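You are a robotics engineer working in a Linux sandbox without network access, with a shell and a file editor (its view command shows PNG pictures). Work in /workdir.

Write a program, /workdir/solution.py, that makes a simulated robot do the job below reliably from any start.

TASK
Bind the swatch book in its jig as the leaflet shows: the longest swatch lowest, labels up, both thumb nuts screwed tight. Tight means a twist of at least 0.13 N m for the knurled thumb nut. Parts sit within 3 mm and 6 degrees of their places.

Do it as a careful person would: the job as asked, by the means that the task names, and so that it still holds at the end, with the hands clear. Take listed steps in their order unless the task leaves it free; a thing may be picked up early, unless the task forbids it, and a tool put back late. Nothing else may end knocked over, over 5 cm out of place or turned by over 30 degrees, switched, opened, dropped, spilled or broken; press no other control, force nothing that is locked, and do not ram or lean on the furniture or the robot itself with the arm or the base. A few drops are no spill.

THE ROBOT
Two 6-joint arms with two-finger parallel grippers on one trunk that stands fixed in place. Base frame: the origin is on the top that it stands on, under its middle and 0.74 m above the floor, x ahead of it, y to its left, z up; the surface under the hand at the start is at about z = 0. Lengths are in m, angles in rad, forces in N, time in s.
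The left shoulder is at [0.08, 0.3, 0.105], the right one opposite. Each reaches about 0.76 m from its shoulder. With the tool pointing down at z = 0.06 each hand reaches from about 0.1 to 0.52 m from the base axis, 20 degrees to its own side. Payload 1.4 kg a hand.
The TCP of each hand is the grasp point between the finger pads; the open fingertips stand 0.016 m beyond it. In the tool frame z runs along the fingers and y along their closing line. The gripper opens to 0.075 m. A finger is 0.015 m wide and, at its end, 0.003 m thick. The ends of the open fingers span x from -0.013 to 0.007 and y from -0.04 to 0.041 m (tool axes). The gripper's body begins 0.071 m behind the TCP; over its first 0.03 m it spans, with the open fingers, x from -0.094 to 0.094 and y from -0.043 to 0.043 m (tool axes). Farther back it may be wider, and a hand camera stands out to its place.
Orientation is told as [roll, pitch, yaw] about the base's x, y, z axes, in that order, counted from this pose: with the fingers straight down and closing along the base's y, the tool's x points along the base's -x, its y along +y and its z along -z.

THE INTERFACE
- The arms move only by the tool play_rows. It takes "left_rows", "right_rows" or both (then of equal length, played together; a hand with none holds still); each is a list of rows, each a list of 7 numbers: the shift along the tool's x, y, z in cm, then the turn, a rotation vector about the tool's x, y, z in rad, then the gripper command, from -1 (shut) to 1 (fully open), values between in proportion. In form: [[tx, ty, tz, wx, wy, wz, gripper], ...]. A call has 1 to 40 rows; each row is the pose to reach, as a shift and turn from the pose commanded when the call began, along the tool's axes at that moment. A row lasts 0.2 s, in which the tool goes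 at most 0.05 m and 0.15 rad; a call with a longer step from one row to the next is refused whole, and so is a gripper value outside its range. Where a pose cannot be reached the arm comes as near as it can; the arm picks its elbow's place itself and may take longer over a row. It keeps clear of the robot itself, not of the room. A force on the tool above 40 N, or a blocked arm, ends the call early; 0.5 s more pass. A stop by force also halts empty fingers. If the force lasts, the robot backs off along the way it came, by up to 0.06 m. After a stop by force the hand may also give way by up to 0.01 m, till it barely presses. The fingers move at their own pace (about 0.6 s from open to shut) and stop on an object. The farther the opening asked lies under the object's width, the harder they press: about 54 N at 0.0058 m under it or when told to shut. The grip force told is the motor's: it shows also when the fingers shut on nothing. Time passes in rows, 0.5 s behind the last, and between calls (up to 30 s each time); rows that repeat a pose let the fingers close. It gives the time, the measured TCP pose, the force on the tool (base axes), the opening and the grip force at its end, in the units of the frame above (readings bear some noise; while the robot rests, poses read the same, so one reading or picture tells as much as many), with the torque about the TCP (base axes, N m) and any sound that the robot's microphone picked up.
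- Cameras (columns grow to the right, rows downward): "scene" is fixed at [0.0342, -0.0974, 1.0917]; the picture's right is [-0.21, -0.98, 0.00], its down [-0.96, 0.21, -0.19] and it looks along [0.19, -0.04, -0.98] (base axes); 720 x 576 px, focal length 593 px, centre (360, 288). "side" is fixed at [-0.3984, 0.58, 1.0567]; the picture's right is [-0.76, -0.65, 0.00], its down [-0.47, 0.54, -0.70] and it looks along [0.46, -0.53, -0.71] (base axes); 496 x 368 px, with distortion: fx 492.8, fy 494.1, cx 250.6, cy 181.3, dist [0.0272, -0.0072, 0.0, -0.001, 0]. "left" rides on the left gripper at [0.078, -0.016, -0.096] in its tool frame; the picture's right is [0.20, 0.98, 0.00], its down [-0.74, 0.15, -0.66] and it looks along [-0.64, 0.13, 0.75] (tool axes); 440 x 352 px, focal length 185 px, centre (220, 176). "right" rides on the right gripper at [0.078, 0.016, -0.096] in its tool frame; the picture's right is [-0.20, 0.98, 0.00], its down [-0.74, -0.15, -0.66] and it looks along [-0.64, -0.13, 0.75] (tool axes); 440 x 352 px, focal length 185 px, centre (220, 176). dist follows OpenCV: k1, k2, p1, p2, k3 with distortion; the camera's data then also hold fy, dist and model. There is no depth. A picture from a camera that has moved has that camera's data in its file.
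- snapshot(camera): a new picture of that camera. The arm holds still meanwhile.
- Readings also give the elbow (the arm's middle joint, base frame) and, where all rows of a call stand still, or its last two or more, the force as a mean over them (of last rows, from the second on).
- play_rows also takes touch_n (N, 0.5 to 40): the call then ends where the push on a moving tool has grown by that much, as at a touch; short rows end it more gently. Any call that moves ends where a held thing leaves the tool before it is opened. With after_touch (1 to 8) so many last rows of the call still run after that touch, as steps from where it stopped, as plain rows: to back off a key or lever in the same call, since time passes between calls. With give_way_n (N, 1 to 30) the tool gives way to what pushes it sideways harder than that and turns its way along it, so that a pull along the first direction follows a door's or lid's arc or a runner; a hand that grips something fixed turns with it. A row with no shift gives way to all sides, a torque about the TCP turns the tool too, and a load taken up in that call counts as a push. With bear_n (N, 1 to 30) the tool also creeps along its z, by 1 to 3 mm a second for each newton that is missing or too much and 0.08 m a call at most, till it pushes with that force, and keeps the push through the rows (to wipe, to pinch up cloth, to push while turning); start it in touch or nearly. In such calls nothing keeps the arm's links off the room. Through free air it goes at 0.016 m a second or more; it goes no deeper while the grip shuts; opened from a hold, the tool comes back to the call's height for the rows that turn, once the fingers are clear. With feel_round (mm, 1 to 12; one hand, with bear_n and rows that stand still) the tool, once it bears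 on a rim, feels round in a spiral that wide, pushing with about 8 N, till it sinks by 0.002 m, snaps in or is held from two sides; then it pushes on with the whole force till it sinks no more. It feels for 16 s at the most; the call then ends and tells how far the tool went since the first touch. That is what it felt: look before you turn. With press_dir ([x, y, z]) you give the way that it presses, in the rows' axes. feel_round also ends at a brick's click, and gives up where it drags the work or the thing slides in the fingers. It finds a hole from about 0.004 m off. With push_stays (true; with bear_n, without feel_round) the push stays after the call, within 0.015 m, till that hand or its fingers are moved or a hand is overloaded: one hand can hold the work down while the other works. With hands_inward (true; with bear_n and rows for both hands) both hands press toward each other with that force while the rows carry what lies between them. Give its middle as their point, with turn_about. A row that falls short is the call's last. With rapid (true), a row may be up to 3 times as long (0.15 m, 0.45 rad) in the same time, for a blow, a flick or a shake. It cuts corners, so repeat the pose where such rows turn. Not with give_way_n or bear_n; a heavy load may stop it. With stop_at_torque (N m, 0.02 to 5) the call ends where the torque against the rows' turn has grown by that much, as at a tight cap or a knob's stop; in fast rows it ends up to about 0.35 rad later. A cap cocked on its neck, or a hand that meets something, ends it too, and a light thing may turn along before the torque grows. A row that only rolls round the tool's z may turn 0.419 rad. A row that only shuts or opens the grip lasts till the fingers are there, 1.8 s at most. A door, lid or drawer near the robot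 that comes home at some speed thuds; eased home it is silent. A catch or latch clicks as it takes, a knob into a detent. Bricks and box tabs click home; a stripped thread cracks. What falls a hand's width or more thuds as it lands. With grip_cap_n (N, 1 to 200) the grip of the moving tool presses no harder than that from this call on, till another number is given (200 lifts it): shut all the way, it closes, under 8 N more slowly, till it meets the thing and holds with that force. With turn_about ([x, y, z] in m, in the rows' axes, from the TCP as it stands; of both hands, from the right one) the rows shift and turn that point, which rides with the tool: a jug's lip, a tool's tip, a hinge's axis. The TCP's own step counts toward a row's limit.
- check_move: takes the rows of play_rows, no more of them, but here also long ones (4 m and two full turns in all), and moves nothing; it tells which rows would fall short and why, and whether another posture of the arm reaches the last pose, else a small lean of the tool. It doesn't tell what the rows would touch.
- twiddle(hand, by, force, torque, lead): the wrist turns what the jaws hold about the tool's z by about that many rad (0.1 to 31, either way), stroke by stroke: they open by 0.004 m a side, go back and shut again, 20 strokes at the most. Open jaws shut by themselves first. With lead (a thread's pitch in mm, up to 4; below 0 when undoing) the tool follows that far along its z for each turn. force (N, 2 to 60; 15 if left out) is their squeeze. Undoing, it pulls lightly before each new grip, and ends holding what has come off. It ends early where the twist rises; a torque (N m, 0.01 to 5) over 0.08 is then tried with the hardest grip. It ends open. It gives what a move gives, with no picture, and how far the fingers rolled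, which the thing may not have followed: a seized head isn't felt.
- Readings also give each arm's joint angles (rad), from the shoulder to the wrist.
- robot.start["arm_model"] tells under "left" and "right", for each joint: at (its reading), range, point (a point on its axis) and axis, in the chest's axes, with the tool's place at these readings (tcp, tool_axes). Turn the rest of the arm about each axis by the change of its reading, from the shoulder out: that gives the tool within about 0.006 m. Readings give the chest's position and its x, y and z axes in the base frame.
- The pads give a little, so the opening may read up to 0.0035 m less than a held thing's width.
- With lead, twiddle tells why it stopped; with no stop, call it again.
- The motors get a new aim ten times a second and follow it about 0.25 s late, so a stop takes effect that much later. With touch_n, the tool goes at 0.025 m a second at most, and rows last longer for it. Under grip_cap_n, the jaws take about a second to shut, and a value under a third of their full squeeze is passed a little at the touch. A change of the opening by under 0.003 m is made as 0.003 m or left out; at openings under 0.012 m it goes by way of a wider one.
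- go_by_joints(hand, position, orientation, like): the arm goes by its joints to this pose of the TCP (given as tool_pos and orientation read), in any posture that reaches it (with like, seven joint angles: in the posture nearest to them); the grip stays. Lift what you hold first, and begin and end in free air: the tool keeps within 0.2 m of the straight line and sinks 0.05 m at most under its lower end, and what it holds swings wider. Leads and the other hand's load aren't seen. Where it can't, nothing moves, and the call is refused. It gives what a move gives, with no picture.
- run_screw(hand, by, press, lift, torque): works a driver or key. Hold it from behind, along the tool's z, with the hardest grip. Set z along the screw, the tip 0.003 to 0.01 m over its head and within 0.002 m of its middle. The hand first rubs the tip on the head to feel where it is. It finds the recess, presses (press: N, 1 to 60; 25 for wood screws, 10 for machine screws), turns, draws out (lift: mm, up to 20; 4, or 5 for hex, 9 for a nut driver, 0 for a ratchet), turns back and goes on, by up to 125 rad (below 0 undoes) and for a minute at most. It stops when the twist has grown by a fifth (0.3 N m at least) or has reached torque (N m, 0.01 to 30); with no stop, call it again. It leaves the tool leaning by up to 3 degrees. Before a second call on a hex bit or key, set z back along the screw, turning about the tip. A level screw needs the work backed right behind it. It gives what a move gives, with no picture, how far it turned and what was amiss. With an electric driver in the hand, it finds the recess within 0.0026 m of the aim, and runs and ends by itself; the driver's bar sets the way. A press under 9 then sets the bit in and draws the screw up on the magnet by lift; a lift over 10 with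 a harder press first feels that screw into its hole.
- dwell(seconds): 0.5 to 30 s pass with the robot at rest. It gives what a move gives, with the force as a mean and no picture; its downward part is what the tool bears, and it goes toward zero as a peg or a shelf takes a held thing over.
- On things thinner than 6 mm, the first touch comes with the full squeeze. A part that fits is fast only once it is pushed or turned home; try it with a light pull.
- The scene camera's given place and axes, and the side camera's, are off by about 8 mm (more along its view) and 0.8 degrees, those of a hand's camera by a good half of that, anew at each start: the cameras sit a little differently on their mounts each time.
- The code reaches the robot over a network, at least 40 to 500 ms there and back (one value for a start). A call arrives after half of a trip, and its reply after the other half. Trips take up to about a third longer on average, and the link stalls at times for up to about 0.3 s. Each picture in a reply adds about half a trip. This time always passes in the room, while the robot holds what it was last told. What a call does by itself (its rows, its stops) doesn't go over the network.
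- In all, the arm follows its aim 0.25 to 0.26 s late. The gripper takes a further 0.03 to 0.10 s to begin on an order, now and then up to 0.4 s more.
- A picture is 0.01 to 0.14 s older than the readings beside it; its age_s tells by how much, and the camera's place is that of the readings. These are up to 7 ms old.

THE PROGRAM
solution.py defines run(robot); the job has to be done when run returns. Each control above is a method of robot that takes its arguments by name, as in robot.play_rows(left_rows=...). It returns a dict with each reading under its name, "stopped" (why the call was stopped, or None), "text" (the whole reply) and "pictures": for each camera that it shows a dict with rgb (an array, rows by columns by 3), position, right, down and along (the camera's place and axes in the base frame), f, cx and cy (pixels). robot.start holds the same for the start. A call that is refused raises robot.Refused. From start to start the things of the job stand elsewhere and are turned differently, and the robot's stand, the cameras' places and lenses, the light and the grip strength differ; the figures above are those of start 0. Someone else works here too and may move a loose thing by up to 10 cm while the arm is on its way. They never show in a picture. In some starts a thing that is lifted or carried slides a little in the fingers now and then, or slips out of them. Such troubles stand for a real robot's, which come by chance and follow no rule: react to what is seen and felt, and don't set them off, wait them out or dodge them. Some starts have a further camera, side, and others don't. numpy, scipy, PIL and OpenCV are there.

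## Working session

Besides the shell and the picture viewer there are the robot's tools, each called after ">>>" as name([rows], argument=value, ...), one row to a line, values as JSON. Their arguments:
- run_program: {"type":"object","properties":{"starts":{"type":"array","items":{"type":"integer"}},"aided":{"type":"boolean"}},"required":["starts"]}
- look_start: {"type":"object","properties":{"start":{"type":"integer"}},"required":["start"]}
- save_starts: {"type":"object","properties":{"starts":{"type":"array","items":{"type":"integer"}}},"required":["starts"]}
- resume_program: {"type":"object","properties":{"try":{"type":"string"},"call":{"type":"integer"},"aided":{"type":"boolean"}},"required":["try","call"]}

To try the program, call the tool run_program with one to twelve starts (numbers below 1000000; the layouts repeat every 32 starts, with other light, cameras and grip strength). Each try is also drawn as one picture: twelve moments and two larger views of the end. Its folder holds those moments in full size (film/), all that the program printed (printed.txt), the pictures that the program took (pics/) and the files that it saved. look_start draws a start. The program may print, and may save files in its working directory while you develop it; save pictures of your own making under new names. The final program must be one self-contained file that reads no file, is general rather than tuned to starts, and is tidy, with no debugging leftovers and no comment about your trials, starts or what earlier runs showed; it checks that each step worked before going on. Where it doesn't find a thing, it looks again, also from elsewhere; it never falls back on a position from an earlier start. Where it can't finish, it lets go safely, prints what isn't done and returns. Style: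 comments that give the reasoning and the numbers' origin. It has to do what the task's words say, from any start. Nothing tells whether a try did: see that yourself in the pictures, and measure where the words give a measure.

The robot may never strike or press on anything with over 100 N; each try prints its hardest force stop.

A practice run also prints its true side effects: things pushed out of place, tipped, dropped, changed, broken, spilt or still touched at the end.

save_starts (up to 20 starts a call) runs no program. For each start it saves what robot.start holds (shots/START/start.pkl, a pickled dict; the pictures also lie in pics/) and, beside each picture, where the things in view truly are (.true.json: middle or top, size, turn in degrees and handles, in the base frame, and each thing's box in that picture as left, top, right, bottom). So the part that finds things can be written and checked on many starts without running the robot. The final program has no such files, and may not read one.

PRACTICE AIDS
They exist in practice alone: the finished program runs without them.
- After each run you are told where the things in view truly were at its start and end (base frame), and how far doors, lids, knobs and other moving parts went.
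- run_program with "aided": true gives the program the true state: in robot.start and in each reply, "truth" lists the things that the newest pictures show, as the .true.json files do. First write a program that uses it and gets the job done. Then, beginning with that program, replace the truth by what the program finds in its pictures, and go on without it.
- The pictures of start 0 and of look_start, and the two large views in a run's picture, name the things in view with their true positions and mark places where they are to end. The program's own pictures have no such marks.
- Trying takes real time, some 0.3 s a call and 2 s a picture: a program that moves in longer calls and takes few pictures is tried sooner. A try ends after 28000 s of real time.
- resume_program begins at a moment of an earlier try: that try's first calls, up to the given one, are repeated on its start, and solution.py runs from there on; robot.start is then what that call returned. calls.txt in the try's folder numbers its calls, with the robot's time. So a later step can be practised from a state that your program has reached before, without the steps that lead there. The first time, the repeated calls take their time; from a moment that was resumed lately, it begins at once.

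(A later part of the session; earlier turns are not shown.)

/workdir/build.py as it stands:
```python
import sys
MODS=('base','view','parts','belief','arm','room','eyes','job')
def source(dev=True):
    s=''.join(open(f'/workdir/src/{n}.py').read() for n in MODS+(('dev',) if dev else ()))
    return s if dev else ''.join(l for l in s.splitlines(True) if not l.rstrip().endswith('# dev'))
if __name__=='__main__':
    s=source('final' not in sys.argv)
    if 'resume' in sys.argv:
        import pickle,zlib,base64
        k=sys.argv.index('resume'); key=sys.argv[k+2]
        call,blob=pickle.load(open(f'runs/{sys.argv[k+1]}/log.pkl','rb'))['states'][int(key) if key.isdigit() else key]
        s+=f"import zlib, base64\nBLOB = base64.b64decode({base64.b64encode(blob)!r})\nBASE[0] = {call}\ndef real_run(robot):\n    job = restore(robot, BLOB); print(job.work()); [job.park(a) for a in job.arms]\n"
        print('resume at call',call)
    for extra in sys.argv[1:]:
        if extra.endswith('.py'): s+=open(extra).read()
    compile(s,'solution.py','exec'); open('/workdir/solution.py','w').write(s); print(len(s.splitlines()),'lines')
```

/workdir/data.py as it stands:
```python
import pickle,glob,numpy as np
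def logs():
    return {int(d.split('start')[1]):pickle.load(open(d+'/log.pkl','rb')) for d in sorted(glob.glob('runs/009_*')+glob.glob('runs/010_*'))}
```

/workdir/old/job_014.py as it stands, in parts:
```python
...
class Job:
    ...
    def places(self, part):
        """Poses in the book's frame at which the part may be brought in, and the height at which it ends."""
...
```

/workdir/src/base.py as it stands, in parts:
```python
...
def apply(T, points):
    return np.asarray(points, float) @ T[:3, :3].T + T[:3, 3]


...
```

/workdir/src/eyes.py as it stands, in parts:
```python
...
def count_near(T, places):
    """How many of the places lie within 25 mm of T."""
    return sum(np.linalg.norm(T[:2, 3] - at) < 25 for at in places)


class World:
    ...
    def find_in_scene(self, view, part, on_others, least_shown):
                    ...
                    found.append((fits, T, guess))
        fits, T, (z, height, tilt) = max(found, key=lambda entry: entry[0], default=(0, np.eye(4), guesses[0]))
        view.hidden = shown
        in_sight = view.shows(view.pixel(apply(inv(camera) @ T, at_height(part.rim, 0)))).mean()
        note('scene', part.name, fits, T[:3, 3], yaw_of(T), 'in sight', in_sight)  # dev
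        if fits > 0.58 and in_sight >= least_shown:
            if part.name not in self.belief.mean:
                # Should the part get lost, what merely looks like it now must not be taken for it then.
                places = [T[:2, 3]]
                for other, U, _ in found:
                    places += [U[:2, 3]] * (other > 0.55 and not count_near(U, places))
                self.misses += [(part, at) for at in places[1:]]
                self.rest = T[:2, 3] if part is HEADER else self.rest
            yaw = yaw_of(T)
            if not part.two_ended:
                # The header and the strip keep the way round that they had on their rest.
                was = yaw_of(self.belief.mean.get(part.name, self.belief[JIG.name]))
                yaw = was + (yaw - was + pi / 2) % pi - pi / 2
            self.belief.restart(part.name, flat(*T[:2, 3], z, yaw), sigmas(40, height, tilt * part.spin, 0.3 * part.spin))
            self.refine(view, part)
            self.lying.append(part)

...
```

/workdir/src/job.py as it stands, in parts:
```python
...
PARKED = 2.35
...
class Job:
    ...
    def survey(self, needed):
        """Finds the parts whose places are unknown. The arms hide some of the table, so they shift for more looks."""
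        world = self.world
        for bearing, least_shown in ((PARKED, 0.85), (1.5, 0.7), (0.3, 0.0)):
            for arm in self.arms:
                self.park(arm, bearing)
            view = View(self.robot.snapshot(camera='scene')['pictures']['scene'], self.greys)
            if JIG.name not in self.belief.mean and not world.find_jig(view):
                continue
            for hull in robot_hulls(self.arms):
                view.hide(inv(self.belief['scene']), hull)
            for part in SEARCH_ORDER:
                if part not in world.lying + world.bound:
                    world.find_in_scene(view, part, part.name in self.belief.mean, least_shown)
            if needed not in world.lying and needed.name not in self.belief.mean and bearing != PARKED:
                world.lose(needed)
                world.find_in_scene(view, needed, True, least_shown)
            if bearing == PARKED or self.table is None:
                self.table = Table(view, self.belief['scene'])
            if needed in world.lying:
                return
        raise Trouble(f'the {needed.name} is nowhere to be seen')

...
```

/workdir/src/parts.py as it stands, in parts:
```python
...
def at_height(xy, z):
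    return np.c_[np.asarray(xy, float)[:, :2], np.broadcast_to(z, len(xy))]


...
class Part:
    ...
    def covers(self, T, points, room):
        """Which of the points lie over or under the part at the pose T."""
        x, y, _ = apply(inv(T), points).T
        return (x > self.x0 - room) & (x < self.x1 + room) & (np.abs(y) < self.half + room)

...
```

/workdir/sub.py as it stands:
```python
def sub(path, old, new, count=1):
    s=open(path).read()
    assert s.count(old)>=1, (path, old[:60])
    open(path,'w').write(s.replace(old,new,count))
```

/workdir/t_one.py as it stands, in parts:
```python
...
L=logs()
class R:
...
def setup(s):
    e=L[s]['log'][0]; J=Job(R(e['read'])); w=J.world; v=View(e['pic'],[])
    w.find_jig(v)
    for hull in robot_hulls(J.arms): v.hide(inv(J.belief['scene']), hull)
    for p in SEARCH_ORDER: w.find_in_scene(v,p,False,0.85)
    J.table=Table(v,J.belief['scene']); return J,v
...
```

View /workdir/v/a.png

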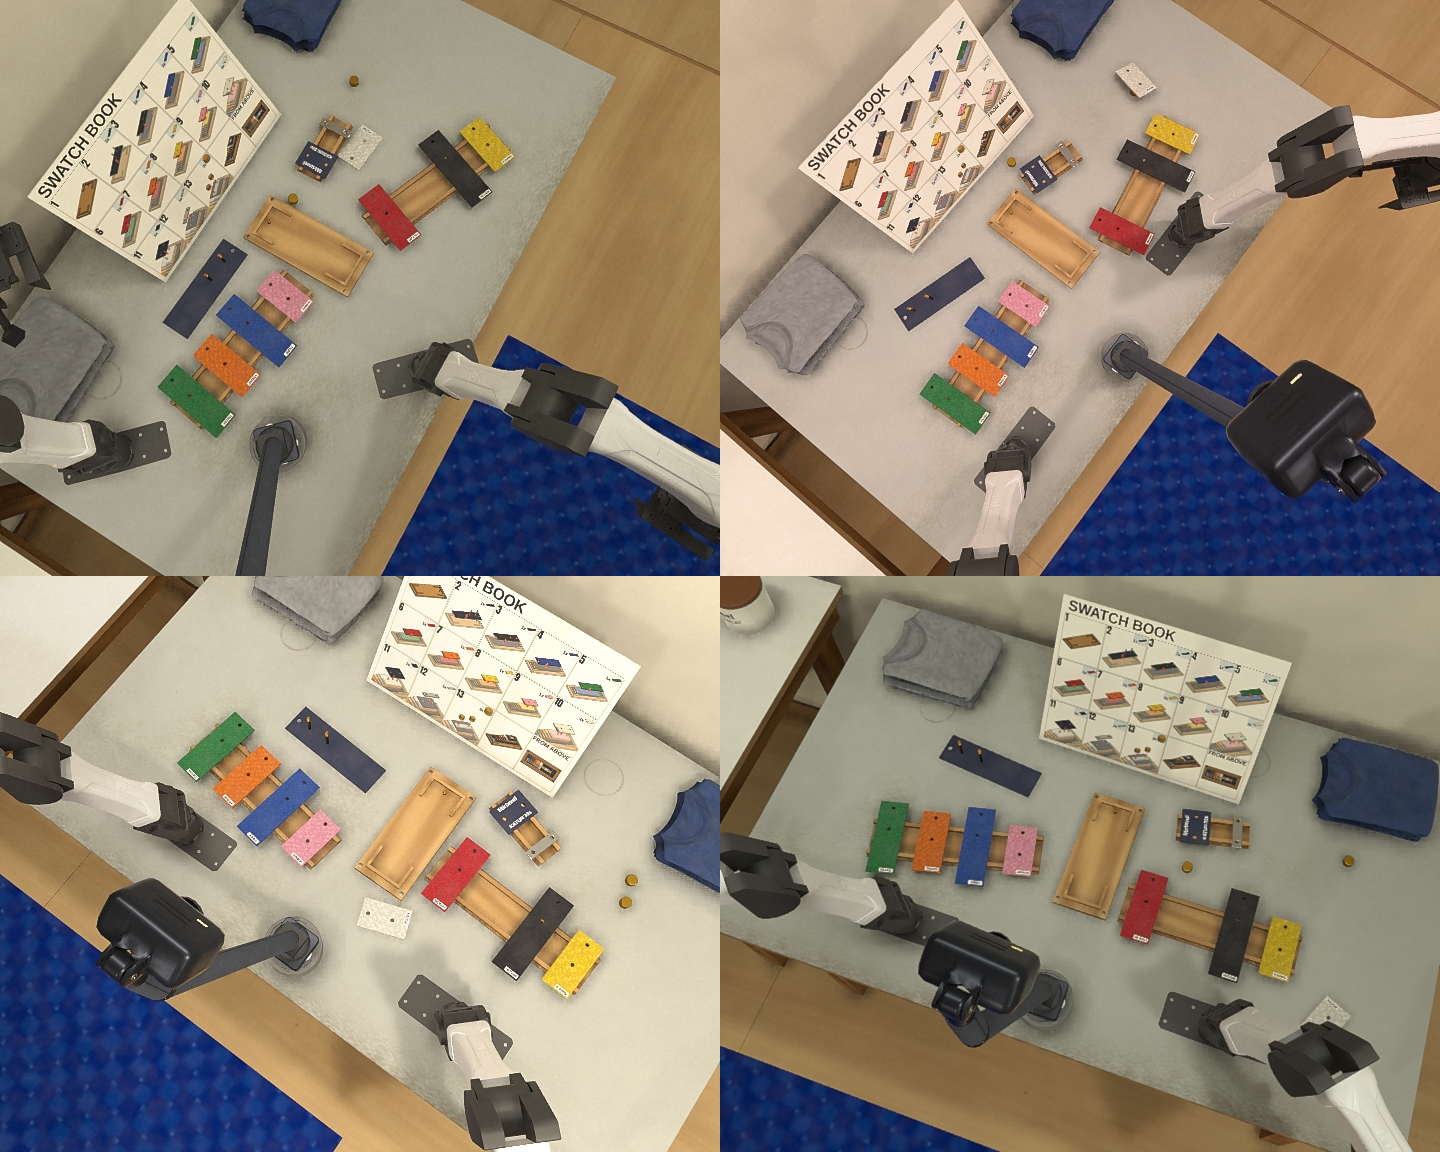

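```bash
cd /workdir; python - <<'E'
from sub import sub
sub('src/eyes.py','''                    places += [U[:2, 3]] * (other > 0.55 and not count_near(U, places))
''','''                    if other > 0.55 and not count_near(U, places):
                        places.append(U[:2, 3])
''')
E
time python t_one.py
```

```text
32 missing ['black swatch', 'white swatch', 'header card', 'binding strip', 'first thumb nut', 'second thumb nut'] look-alikes ['blue s', 'blue s', 'green ', 'red sw', 'orange', 'yellow', 'pink s', 'back b', 'back b'] ['white swatch 0.61 [207.7 648.0 8.0] 0.09 in sight 0.37']
33 missing ['black swatch', 'binding strip'] look-alikes ['blue s', 'blue s', 'blue s', 'green ', 'green ', 'red sw', 'orange', 'yellow', 'yellow', 'pink s', 'back b', 'back b', 'white ', 'white ', 'white ', 'white ', 'white ', 'first '] ['white swatch 0.82 [131.6 -83.5 8.0] 1.90 in sight 1.00', 'binding strip 0.68 [407.3 -247.0 12.0] 2.8 in sight 0.33']
34 missing [] look-alikes ['blue s', 'blue s', 'green ', 'red sw', 'orange', 'yellow', 'pink s', 'back b', 'back b', 'back b', 'black ', 'black ', 'black ', 'white ', 'white ', 'white ', 'white ', 'first '] ['white swatch 0.84 [378.3 -142.4 8.0] 2.8 in sight 1.00', 'binding strip 0.82 [341.2 -4.8 12.0] -0.17 in sight 1.00']
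35 missing [] look-alikes ['blue s', 'blue s', 'green ', 'red sw', 'orange', 'yellow', 'pink s', 'back b', 'back b', 'black ', 'black ', 'white ', 'white ', 'white ', 'white ', 'white ', 'white ', 'white ', 'bindin', 'bindin', 'first '] ['white swatch 0.90 [147.4 0.72 8.0] 2.2 in sight 1.00', 'binding strip 0.83 [360.1 -13.4 12.0] 2.5 in sight 1.00']
36 missing ['yellow swatch'] look-alikes ['blue s', 'blue s', 'green ', 'red sw', 'orange', 'pink s', 'back b', 'black ', 'black ', 'white ', 'white ', 'white ', 'white ', 'white ', 'bindin', 'bindin', 'bindin', 'first '] ['white swatch 0.91 [402.4 -79.9 8.0] 2.7 in sight 1.00', 'binding strip 0.84 [381.0 -179.3 12.0] -0.02 in sight 1.00']
37 missing ['yellow swatch', 'black swatch', 'white swatch'] look-alikes ['blue s', 'blue s', 'blue s', 'blue s', 'green ', 'red sw', 'orange', 'pink s', 'back b', 'back b', 'bindin', 'bindin', 'bindin', 'first ', 'first ', 'first ', 'second', 'second'] ['white swatch 0.66 [510.2 -280.2 8.0] -3.1 in sight 0.41', 'binding strip 0.81 [382.0 -218.6 12.0] -0.03 in sight 1.00']
42 missing ['second thumb nut'] look-alikes ['blue s', 'blue s', 'green ', 'green ', 'red sw', 'orange', 'yellow', 'pink s', 'back b', 'back b', 'black ', 'black ', 'white ', 'white ', 'white ', 'white ', 'bindin', 'bindin'] ['white swatch 0.90 [311.3 71.8 8.0] -1.46 in sight 1.00', 'binding strip 0.82 [424.2 -111.5 12.0] 0.06 in sight 1.00']
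43 missing ['yellow swatch'] look-alikes ['blue s', 'blue s', 'blue s', 'green ', 'red sw', 'orange', 'pink s', 'back b', 'back b', 'black ', 'black ', 'black ', 'black ', 'white ', 'white ', 'white ', 'white ', 'white ', 'white ', 'white ', 'bindin', 'bindin', 'bindin', 'first ', 'second'] ['white swatch 0.89 [279.8 57.4 8.0] -3.0 in sight 1.00', 'binding strip 0.80 [394.7 -221.3 12.0] -0.00 in sight 1.00']
46 missing ['red swatch', 'white swatch', 'binding strip', 'second thumb nut'] look-alikes ['blue s', 'blue s', 'green ', 'orange', 'yellow', 'pink s', 'back b', 'back b', 'black ', 'first '] ['white swatch 0.61 [350.4 -277.6 8.0] -2.4 in sight 0.53', 'binding strip 0.69 [605.9 -256.6 12.0] 0.77 in sight 0.55']
47 missing ['second thumb nut'] look-alikes ['blue s', 'blue s', 'green ', 'red sw', 'orange', 'yellow', 'pink s', 'back b', 'black ', 'white ', 'white ', 'white ', 'white ', 'white ', 'bindin', 'bindin', 'first '] ['white swatch 0.83 [123.2 135.3 8.0] -1.55 in sight 1.00', 'binding strip 0.79 [389.6 -15.8 12.0] 3.1 in sight 1.00']
48 missing ['red swatch', 'black swatch', 'second thumb nut'] look-alikes ['blue s', 'blue s', 'green ', 'orange', 'yellow', 'pink s', 'back b', 'white '] ['white swatch 0.70 [362.0 -508.7 8.0] -0.22 in sight 1.00', 'binding strip 0.69 [374.9 -270.6 12.0] 2.8 in sight 1.00']
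50 missing ['header card', 'binding strip', 'second thumb nut'] look-alikes ['blue s', 'blue s', 'green ', 'green ', 'red sw', 'orange', 'yellow', 'pink s', 'back b', 'black ', 'black ', 'white ', 'white ', 'white ', 'white ', 'white ', 'white ', 'white ', 'white ', 'white '] ['white swatch 0.89 [316.7 -168.1 8.0] 0.77 in sight 0.87']
55 missing ['black swatch', 'header card', 'binding strip', 'first thumb nut', 'second thumb nut'] look-alikes ['blue s', 'blue s', 'green ', 'red sw', 'orange', 'yellow', 'pink s', 'back b', 'back b', 'white ', 'white '] ['white swatch 0.91 [375.9 -135.9 8.0] -3.0 in sight 1.00']
58 missing ['yellow swatch', 'black swatch'] look-alikes ['blue s', 'blue s', 'green ', 'green ', 'green ', 'red sw', 'orange', 'pink s', 'back b', 'back b', 'bindin', 'bindin', 'first ', 'first ', 'second'] ['white swatch 0.58 [265.9 -69.6 8.0] 3.0 in sight 1.00', 'binding strip 0.80 [421.5 -221.5 12.0] 0.21 in sight 1.00']
59 missing [] look-alikes ['blue s', 'blue s', 'green ', 'red sw', 'orange', 'yellow', 'pink s', 'back b', 'back b', 'black ', 'black ', 'black ', 'white ', 'white ', 'white ', 'white ', 'bindin', 'bindin', 'first '] ['white swatch 0.84 [324.6 -91.1 8.0] -1.41 in sight 1.00', 'binding strip 0.82 [320.4 -19.2 12.0] 3.1 in sight 1.00']
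62 missing ['yellow swatch'] look-alikes ['blue s', 'blue s', 'green ', 'red sw', 'orange', 'pink s', 'back b', 'back b', 'black ', 'white ', 'white ', 'white ', 'white ', 'white ', 'white ', 'white ', 'first '] ['white swatch 0.90 [336.9 25.6 8.0] 1.93 in sight 1.00', 'binding strip 0.73 [414.6 -205.0 12.0] 0.13 in sight 1.00']
real	2m47.865s
user	3m55.230s
sys	0m3.115s
```

View /workdir/v/a.png

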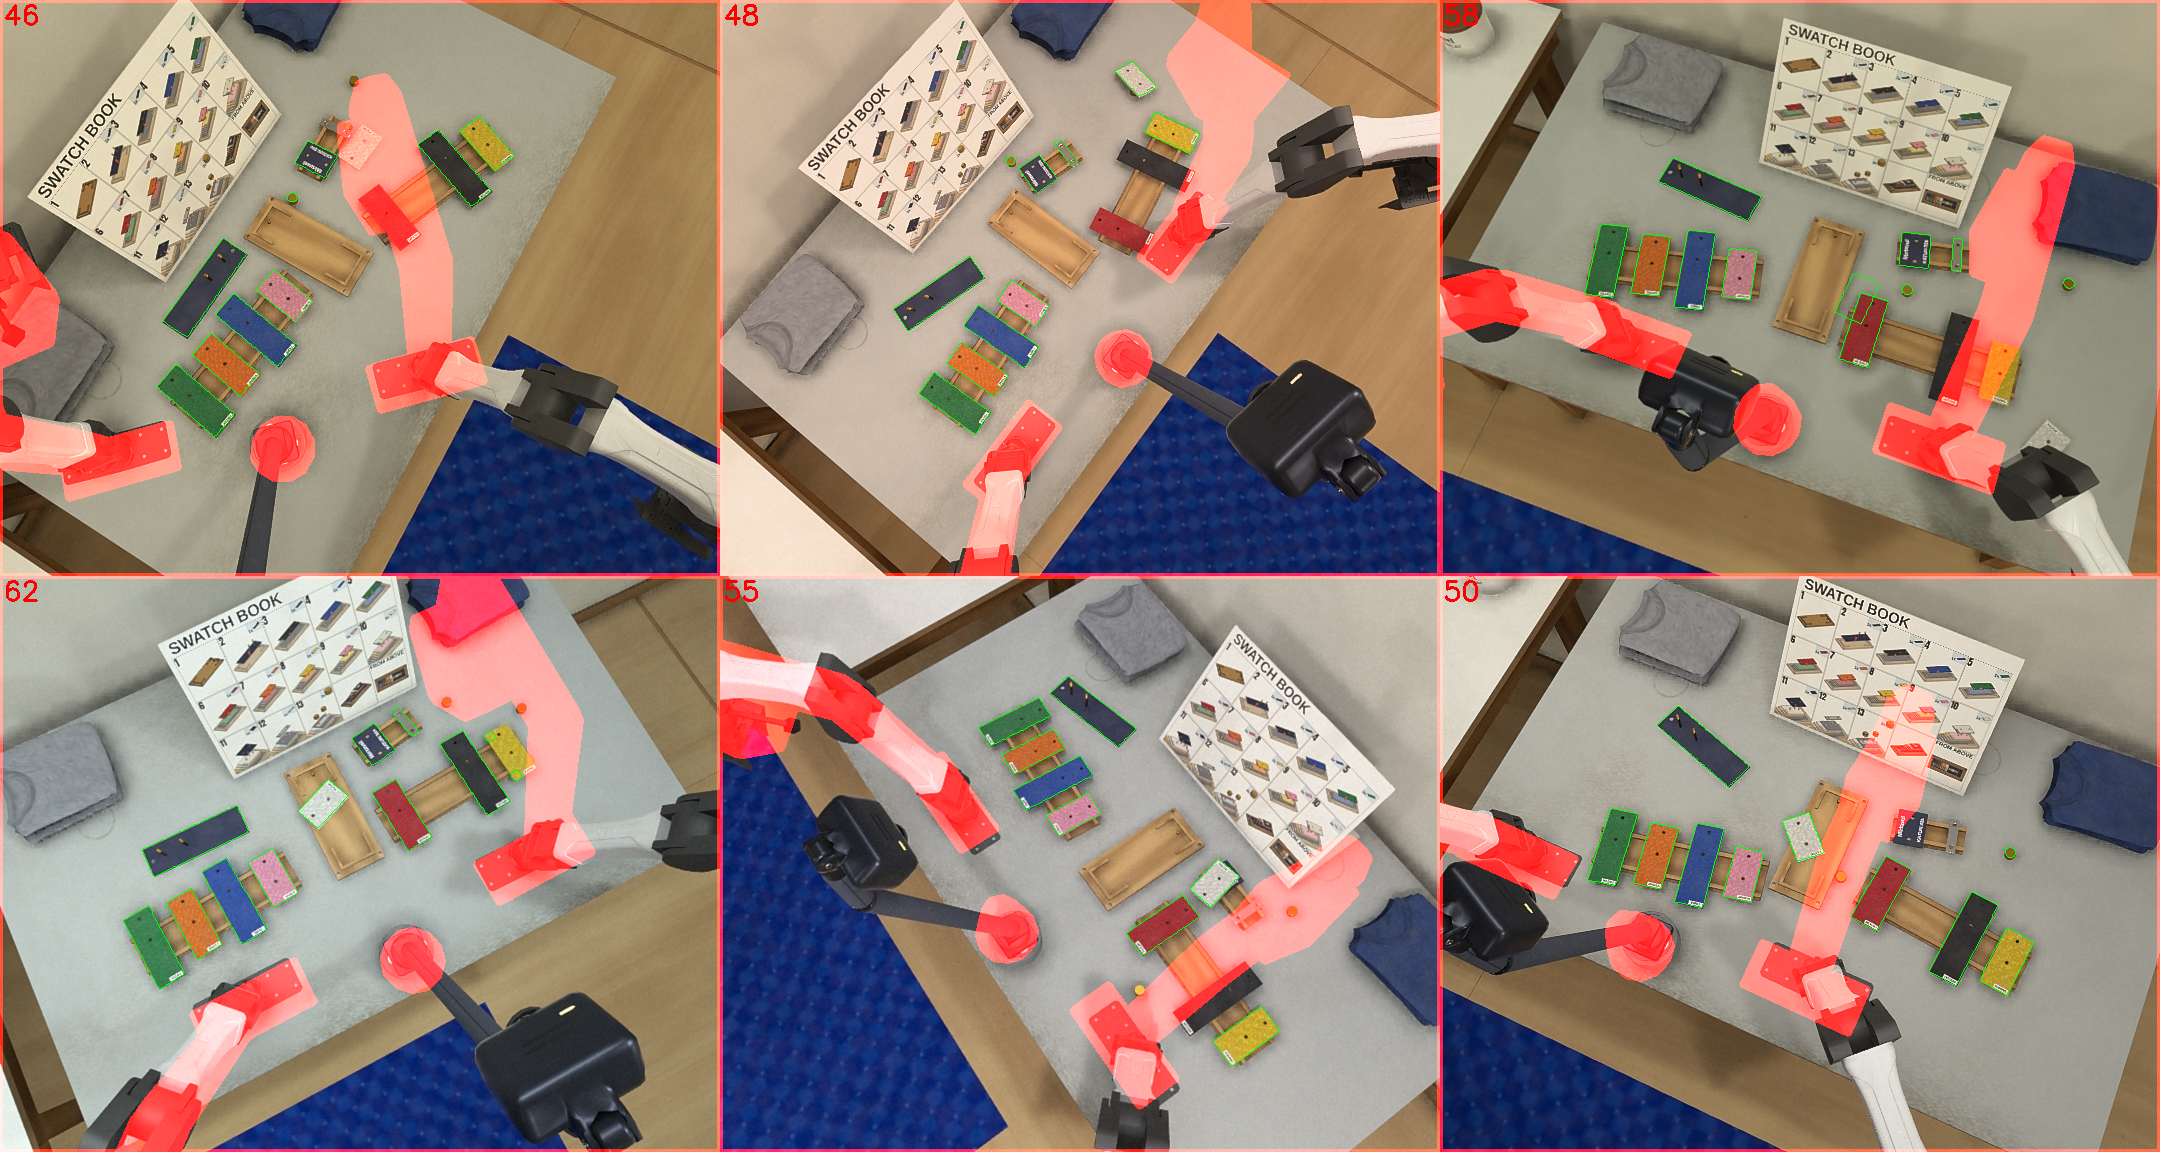

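```bash
cd /workdir; sed -n 1,66p src/collect.py | cut -c1-200; cat data.py | head -30
```

```text
import pickle
class Arm:
    def __init__(s, robot, name):
        s.robot, s.name, s.side, s.grip = robot, name, 1 if name == 'left' else -1, 1.0
        s.read(robot.start)
    def read(s, r):
        s.last = r
        s.T = pose(Rotation.from_euler('xyz', r[s.name + '_orientation']).as_matrix() @ DOWN, 1e3 * np.array(r[s.name + '_tool_pos']))
        s.q = inverse(s.side, s.T)
    def sync(s, q):
        T = forward(s.side, q)
        r = s.robot.go_by_joints(hand=s.name, position=list(T[:3, 3] / 1e3), orientation=list(Rotation.from_matrix(T[:3, :3] @ DOWN).as_euler('xyz')), like=list(s.last[s.name + '_joint angles']))
        s.read(r); s.aim = q
    def play(s, qs, **kw):
        for i in range(0, len(qs), 40):
            B = inv(forward(s.side, s.aim)); rows = []
            for q in qs[i:i + 40]:
                D = B @ forward(s.side, q); rows.append([*map(float, D[:3, 3] / 10), *map(float, rotvec(D[:3, :3])), s.grip])
            r = s.robot.play_rows(**{s.name + '_rows': rows}, **kw); s.read(r); s.aim = qs[i:i + 40][-1]
            if r['stopped'] or 'short' in r['text']: print(r['text'])
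        return r
    def line(s, a, b):
        n = 1
        while True:
            qs = [a + (b - a) * k / n for k in range(n + 1)]; Ts = [forward(s.side, q) for q in qs]
            d = np.array([difference(x, y) for x, y in zip(Ts, Ts[1:])])
            if np.linalg.norm(d[:, :3], axis=1).max() < 45 and np.linalg.norm(d[:, 3:], axis=1).max() < .14: return qs[1:]
            n += 1
    def via(s, *qs):
        rows = []; a = s.aim
        for q in qs: rows += s.line(a, q); a = q
        return s.play(rows + [a] * 2)
def polar(side, a0, r, z, pitch):
    q = inverse(side, pose(rot_y(pitch) @ DOWN, (60 + r, 300 * side, z))); q[0] = a0; return q
def run(robot):
    log = []; arms = [Arm(robot, 'left'), Arm(robot, 'right')]
    def snap(a, tag, cam):
        r = robot.snapshot(camera=cam); log.append(dict(tag=tag, h=a.name, cam=cam, pic=r['pictures'][cam], read={k: v for k, v in a.last.items() if k not in ('truth', 'pictures')}, aim=a.aim, q=a.q, 
    for a in arms:
        a.sync(polar(a.side, a.q[0], 300, 150, -0.1))
        a.via(polar(a.side, a.side * 1.5, 260, 160, -0.1), polar(a.side, a.side * 2.35, 260, 160, -0.1), polar(a.side, a.side * 2.35, 380, 160, -0.2))
    for c in ('scene', 'side'):
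        if c in robot.start['pictures']: snap(arms[0], 'park', c)
    truth = {}
    for e in [robot.start] + log:
        ts = e['truth']
        for t in ts: truth[(t['name'], tuple(np.round(t['centre'], 2)))] = t
    for a in arms:
        for g in (-0.47, 0.44, 1.0):
            a.grip = g; a.play([a.aim] * 5); snap(a, 'grip', a.name)
        a.via(polar(a.side, a.side * 2.35, 260, 160, -0.1), polar(a.side, a.side * .8, 260, 160, -0.1))
        for t in truth.values():
            n = t['name']
            if not any(k in n for k in ('white', 'black', 'strip', 'nut', 'board', 'header', 'blue swatch', 'yellow')): continue
            c = np.array(t['centre']) * 1e3; y = radians(t['yaw'] + 90)
            if c[1] * a.side < 0: continue
            if 'swatch' in n: c[:2] += (t['size'][1] * 500 - 35.5) * np.array([cos(y), sin(y)])
            c[0] = min(c[0], 410); c[2] = 95 if 'board' in n else 80
            if 'nut' in n: y = atan2(c[1] - 300 * a.side, c[0] - 60)
            qs = [inverse(a.side, pose(rot_z(y + f) @ rot_y(p) @ DOWN, c)) for p in (-.15, 0, -.4) for f in (0, pi)]
            qs = [q for q in qs if margin(q) > .03 and hypot(*(chain(a.side, q)[1][4] - chain(a.side, q)[1][0])[:2]) > 150]
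            if not qs: print('no view', n); continue
            up = lambda q: q + [0, -.2, 0, 0, 0, 0]
            a.via(up(a.aim), up(qs[0]), qs[0]); snap(a, n, a.name)
        a.via(a.aim + [0, -.2, 0, 0, 0, 0], polar(a.side, a.side * .8, 260, 160, -0.1))
    pickle.dump(dict(log=log, truth=list(truth.values())), open('log.pkl', 'wb'))
import pickle,glob,numpy as np
def logs():
    return {int(d.split('start')[1]):pickle.load(open(d+'/log.pkl','rb')) for d in sorted(glob.glob('runs/009_*')+glob.glob('runs/010_*'))}
```

```bash
cd /workdir; python - <<'E'
from sub import sub
sub('t_one.py',"J=Job(R(e['read']))","J=Job(R(next(x for x in L[s]['log'] if x['tag']=='grip')['read']))")
sub('src/eyes.py','''                places = [T[:2, 3]]
                for other, U, _ in found:
                    if other > 0.55 and not count_near(U, places):
                        places.append(U[:2, 3])
                self.misses += [(part, at) for at in places[1:]]
''','''                places = []
                for other, U, _ in found:
                    if other > 0.55 and not count_near(U, places) and not part.covers(T, apply(U, at_height(part.face, 0)), 0).any():
                        places.append(U[:2, 3])
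                self.misses += [(part, at) for at in places]
''')
E
time python t_one.py
```

```text
32 missing [] look-alikes ['white ', 'white ', 'white ', 'bindin', 'first '] ['white swatch 0.78 [404.8 -477.2 8.0] -2.6 in sight 1.00', 'binding strip 0.74 [389.3 -360.4 12.0] 0.03 in sight 1.00']
33 missing [] look-alikes ['black ', 'bindin', 'first '] ['white swatch 0.82 [132.2 -84.0 8.0] 1.91 in sight 1.00', 'binding strip 0.81 [409.8 -247.8 12.0] 2.8 in sight 1.00']
34 missing [] look-alikes ['black ', 'black ', 'white ', 'white ', 'white ', 'white ', 'first '] ['white swatch 0.84 [378.5 -142.4 8.0] 2.8 in sight 1.00', 'binding strip 0.82 [341.2 -4.8 12.0] -0.17 in sight 1.00']
35 missing [] look-alikes ['black ', 'white ', 'white ', 'white ', 'white ', 'white ', 'bindin', 'bindin', 'bindin', 'first '] ['white swatch 0.90 [147.4 0.76 8.0] 2.3 in sight 1.00', 'binding strip 0.83 [360.1 -13.3 12.0] 2.5 in sight 1.00']
36 missing [] look-alikes ['white ', 'bindin', 'bindin', 'bindin', 'first '] ['white swatch 0.91 [397.8 -88.5 8.0] 2.7 in sight 1.00', 'binding strip 0.84 [376.5 -188.2 12.0] -0.02 in sight 1.00']
37 missing [] look-alikes ['black ', 'black ', 'white ', 'white ', 'bindin', 'bindin', 'first '] ['white swatch 0.83 [511.3 -279.8 8.0] -3.1 in sight 1.00', 'binding strip 0.81 [382.7 -219.4 12.0] -0.03 in sight 1.00']
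42 missing [] look-alikes ['white ', 'white ', 'white ', 'white ', 'bindin', 'first '] ['white swatch 0.90 [311.2 71.9 8.0] -1.46 in sight 1.00', 'binding strip 0.82 [424.3 -111.3 12.0] 0.06 in sight 1.00']
43 missing [] look-alikes ['black ', 'black ', 'black ', 'white ', 'white ', 'bindin', 'bindin', 'bindin', 'bindin', 'first '] ['white swatch 0.89 [279.4 59.5 8.0] -3.0 in sight 1.00', 'binding strip 0.80 [393.7 -218.9 12.0] -0.01 in sight 1.00']
46 missing [] look-alikes ['black ', 'white ', 'white ', 'bindin', 'bindin', 'first '] ['white swatch 0.82 [549.7 -288.9 8.0] 2.3 in sight 1.00', 'binding strip 0.71 [606.6 -256.3 12.0] 0.80 in sight 1.00']
47 missing [] look-alikes ['white ', 'white ', 'white ', 'bindin', 'first '] ['white swatch 0.83 [123.2 135.3 8.0] -1.55 in sight 1.00', 'binding strip 0.79 [389.6 -15.8 12.0] 3.1 in sight 1.00']
48 missing ['red swatch', 'second thumb nut'] look-alikes ['black ', 'white ', 'white ', 'white ', 'bindin'] ['white swatch 0.70 [362.0 -509.3 8.0] -0.21 in sight 1.00', 'binding strip 0.69 [374.7 -270.9 12.0] 2.8 in sight 1.00']
50 missing [] look-alikes ['white ', 'white ', 'white ', 'white ', 'white ', 'white ', 'white ', 'white ', 'first '] ['white swatch 0.90 [316.7 -168.1 8.0] 0.77 in sight 1.00', 'binding strip 0.81 [426.3 -430.1 12.0] 0.22 in sight 1.00']
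55 missing ['header card', 'binding strip'] look-alikes ['black ', 'black ', 'black ', 'white ', 'first '] ['white swatch 0.91 [376.2 -136.1 8.0] -3.0 in sight 1.00']
58 missing ['white swatch'] look-alikes ['black ', 'black ', 'black ', 'black ', 'bindin', 'first '] ['white swatch 0.71 [113.2 -456.9 8.0] 2.7 in sight 0.64', 'binding strip 0.80 [421.7 -221.2 12.0] 0.21 in sight 1.00']
59 missing [] look-alikes ['bindin', 'first '] ['white swatch 0.84 [324.6 -91.1 8.0] -1.41 in sight 1.00', 'binding strip 0.82 [320.4 -19.2 12.0] 3.1 in sight 1.00']
62 missing [] look-alikes ['black ', 'white ', 'white ', 'white ', 'white ', 'white ', 'white ', 'first '] ['white swatch 0.90 [337.6 26.0 8.0] 1.93 in sight 1.00', 'binding strip 0.73 [415.3 -204.3 12.0] 0.14 in sight 1.00']
real	2m52.884s
user	4m1.573s
sys	0m2.904s
```

```bash
cd /workdir; python - <<'E'
from sub import sub
sub('src/job.py','((PARKED, 0.85), (1.5, 0.7), (0.3, 0.0))','((PARKED, 0.75), (1.5, 0.6), (0.3, 0.0))')
E
python build.py
```

```text
1910 lines
```

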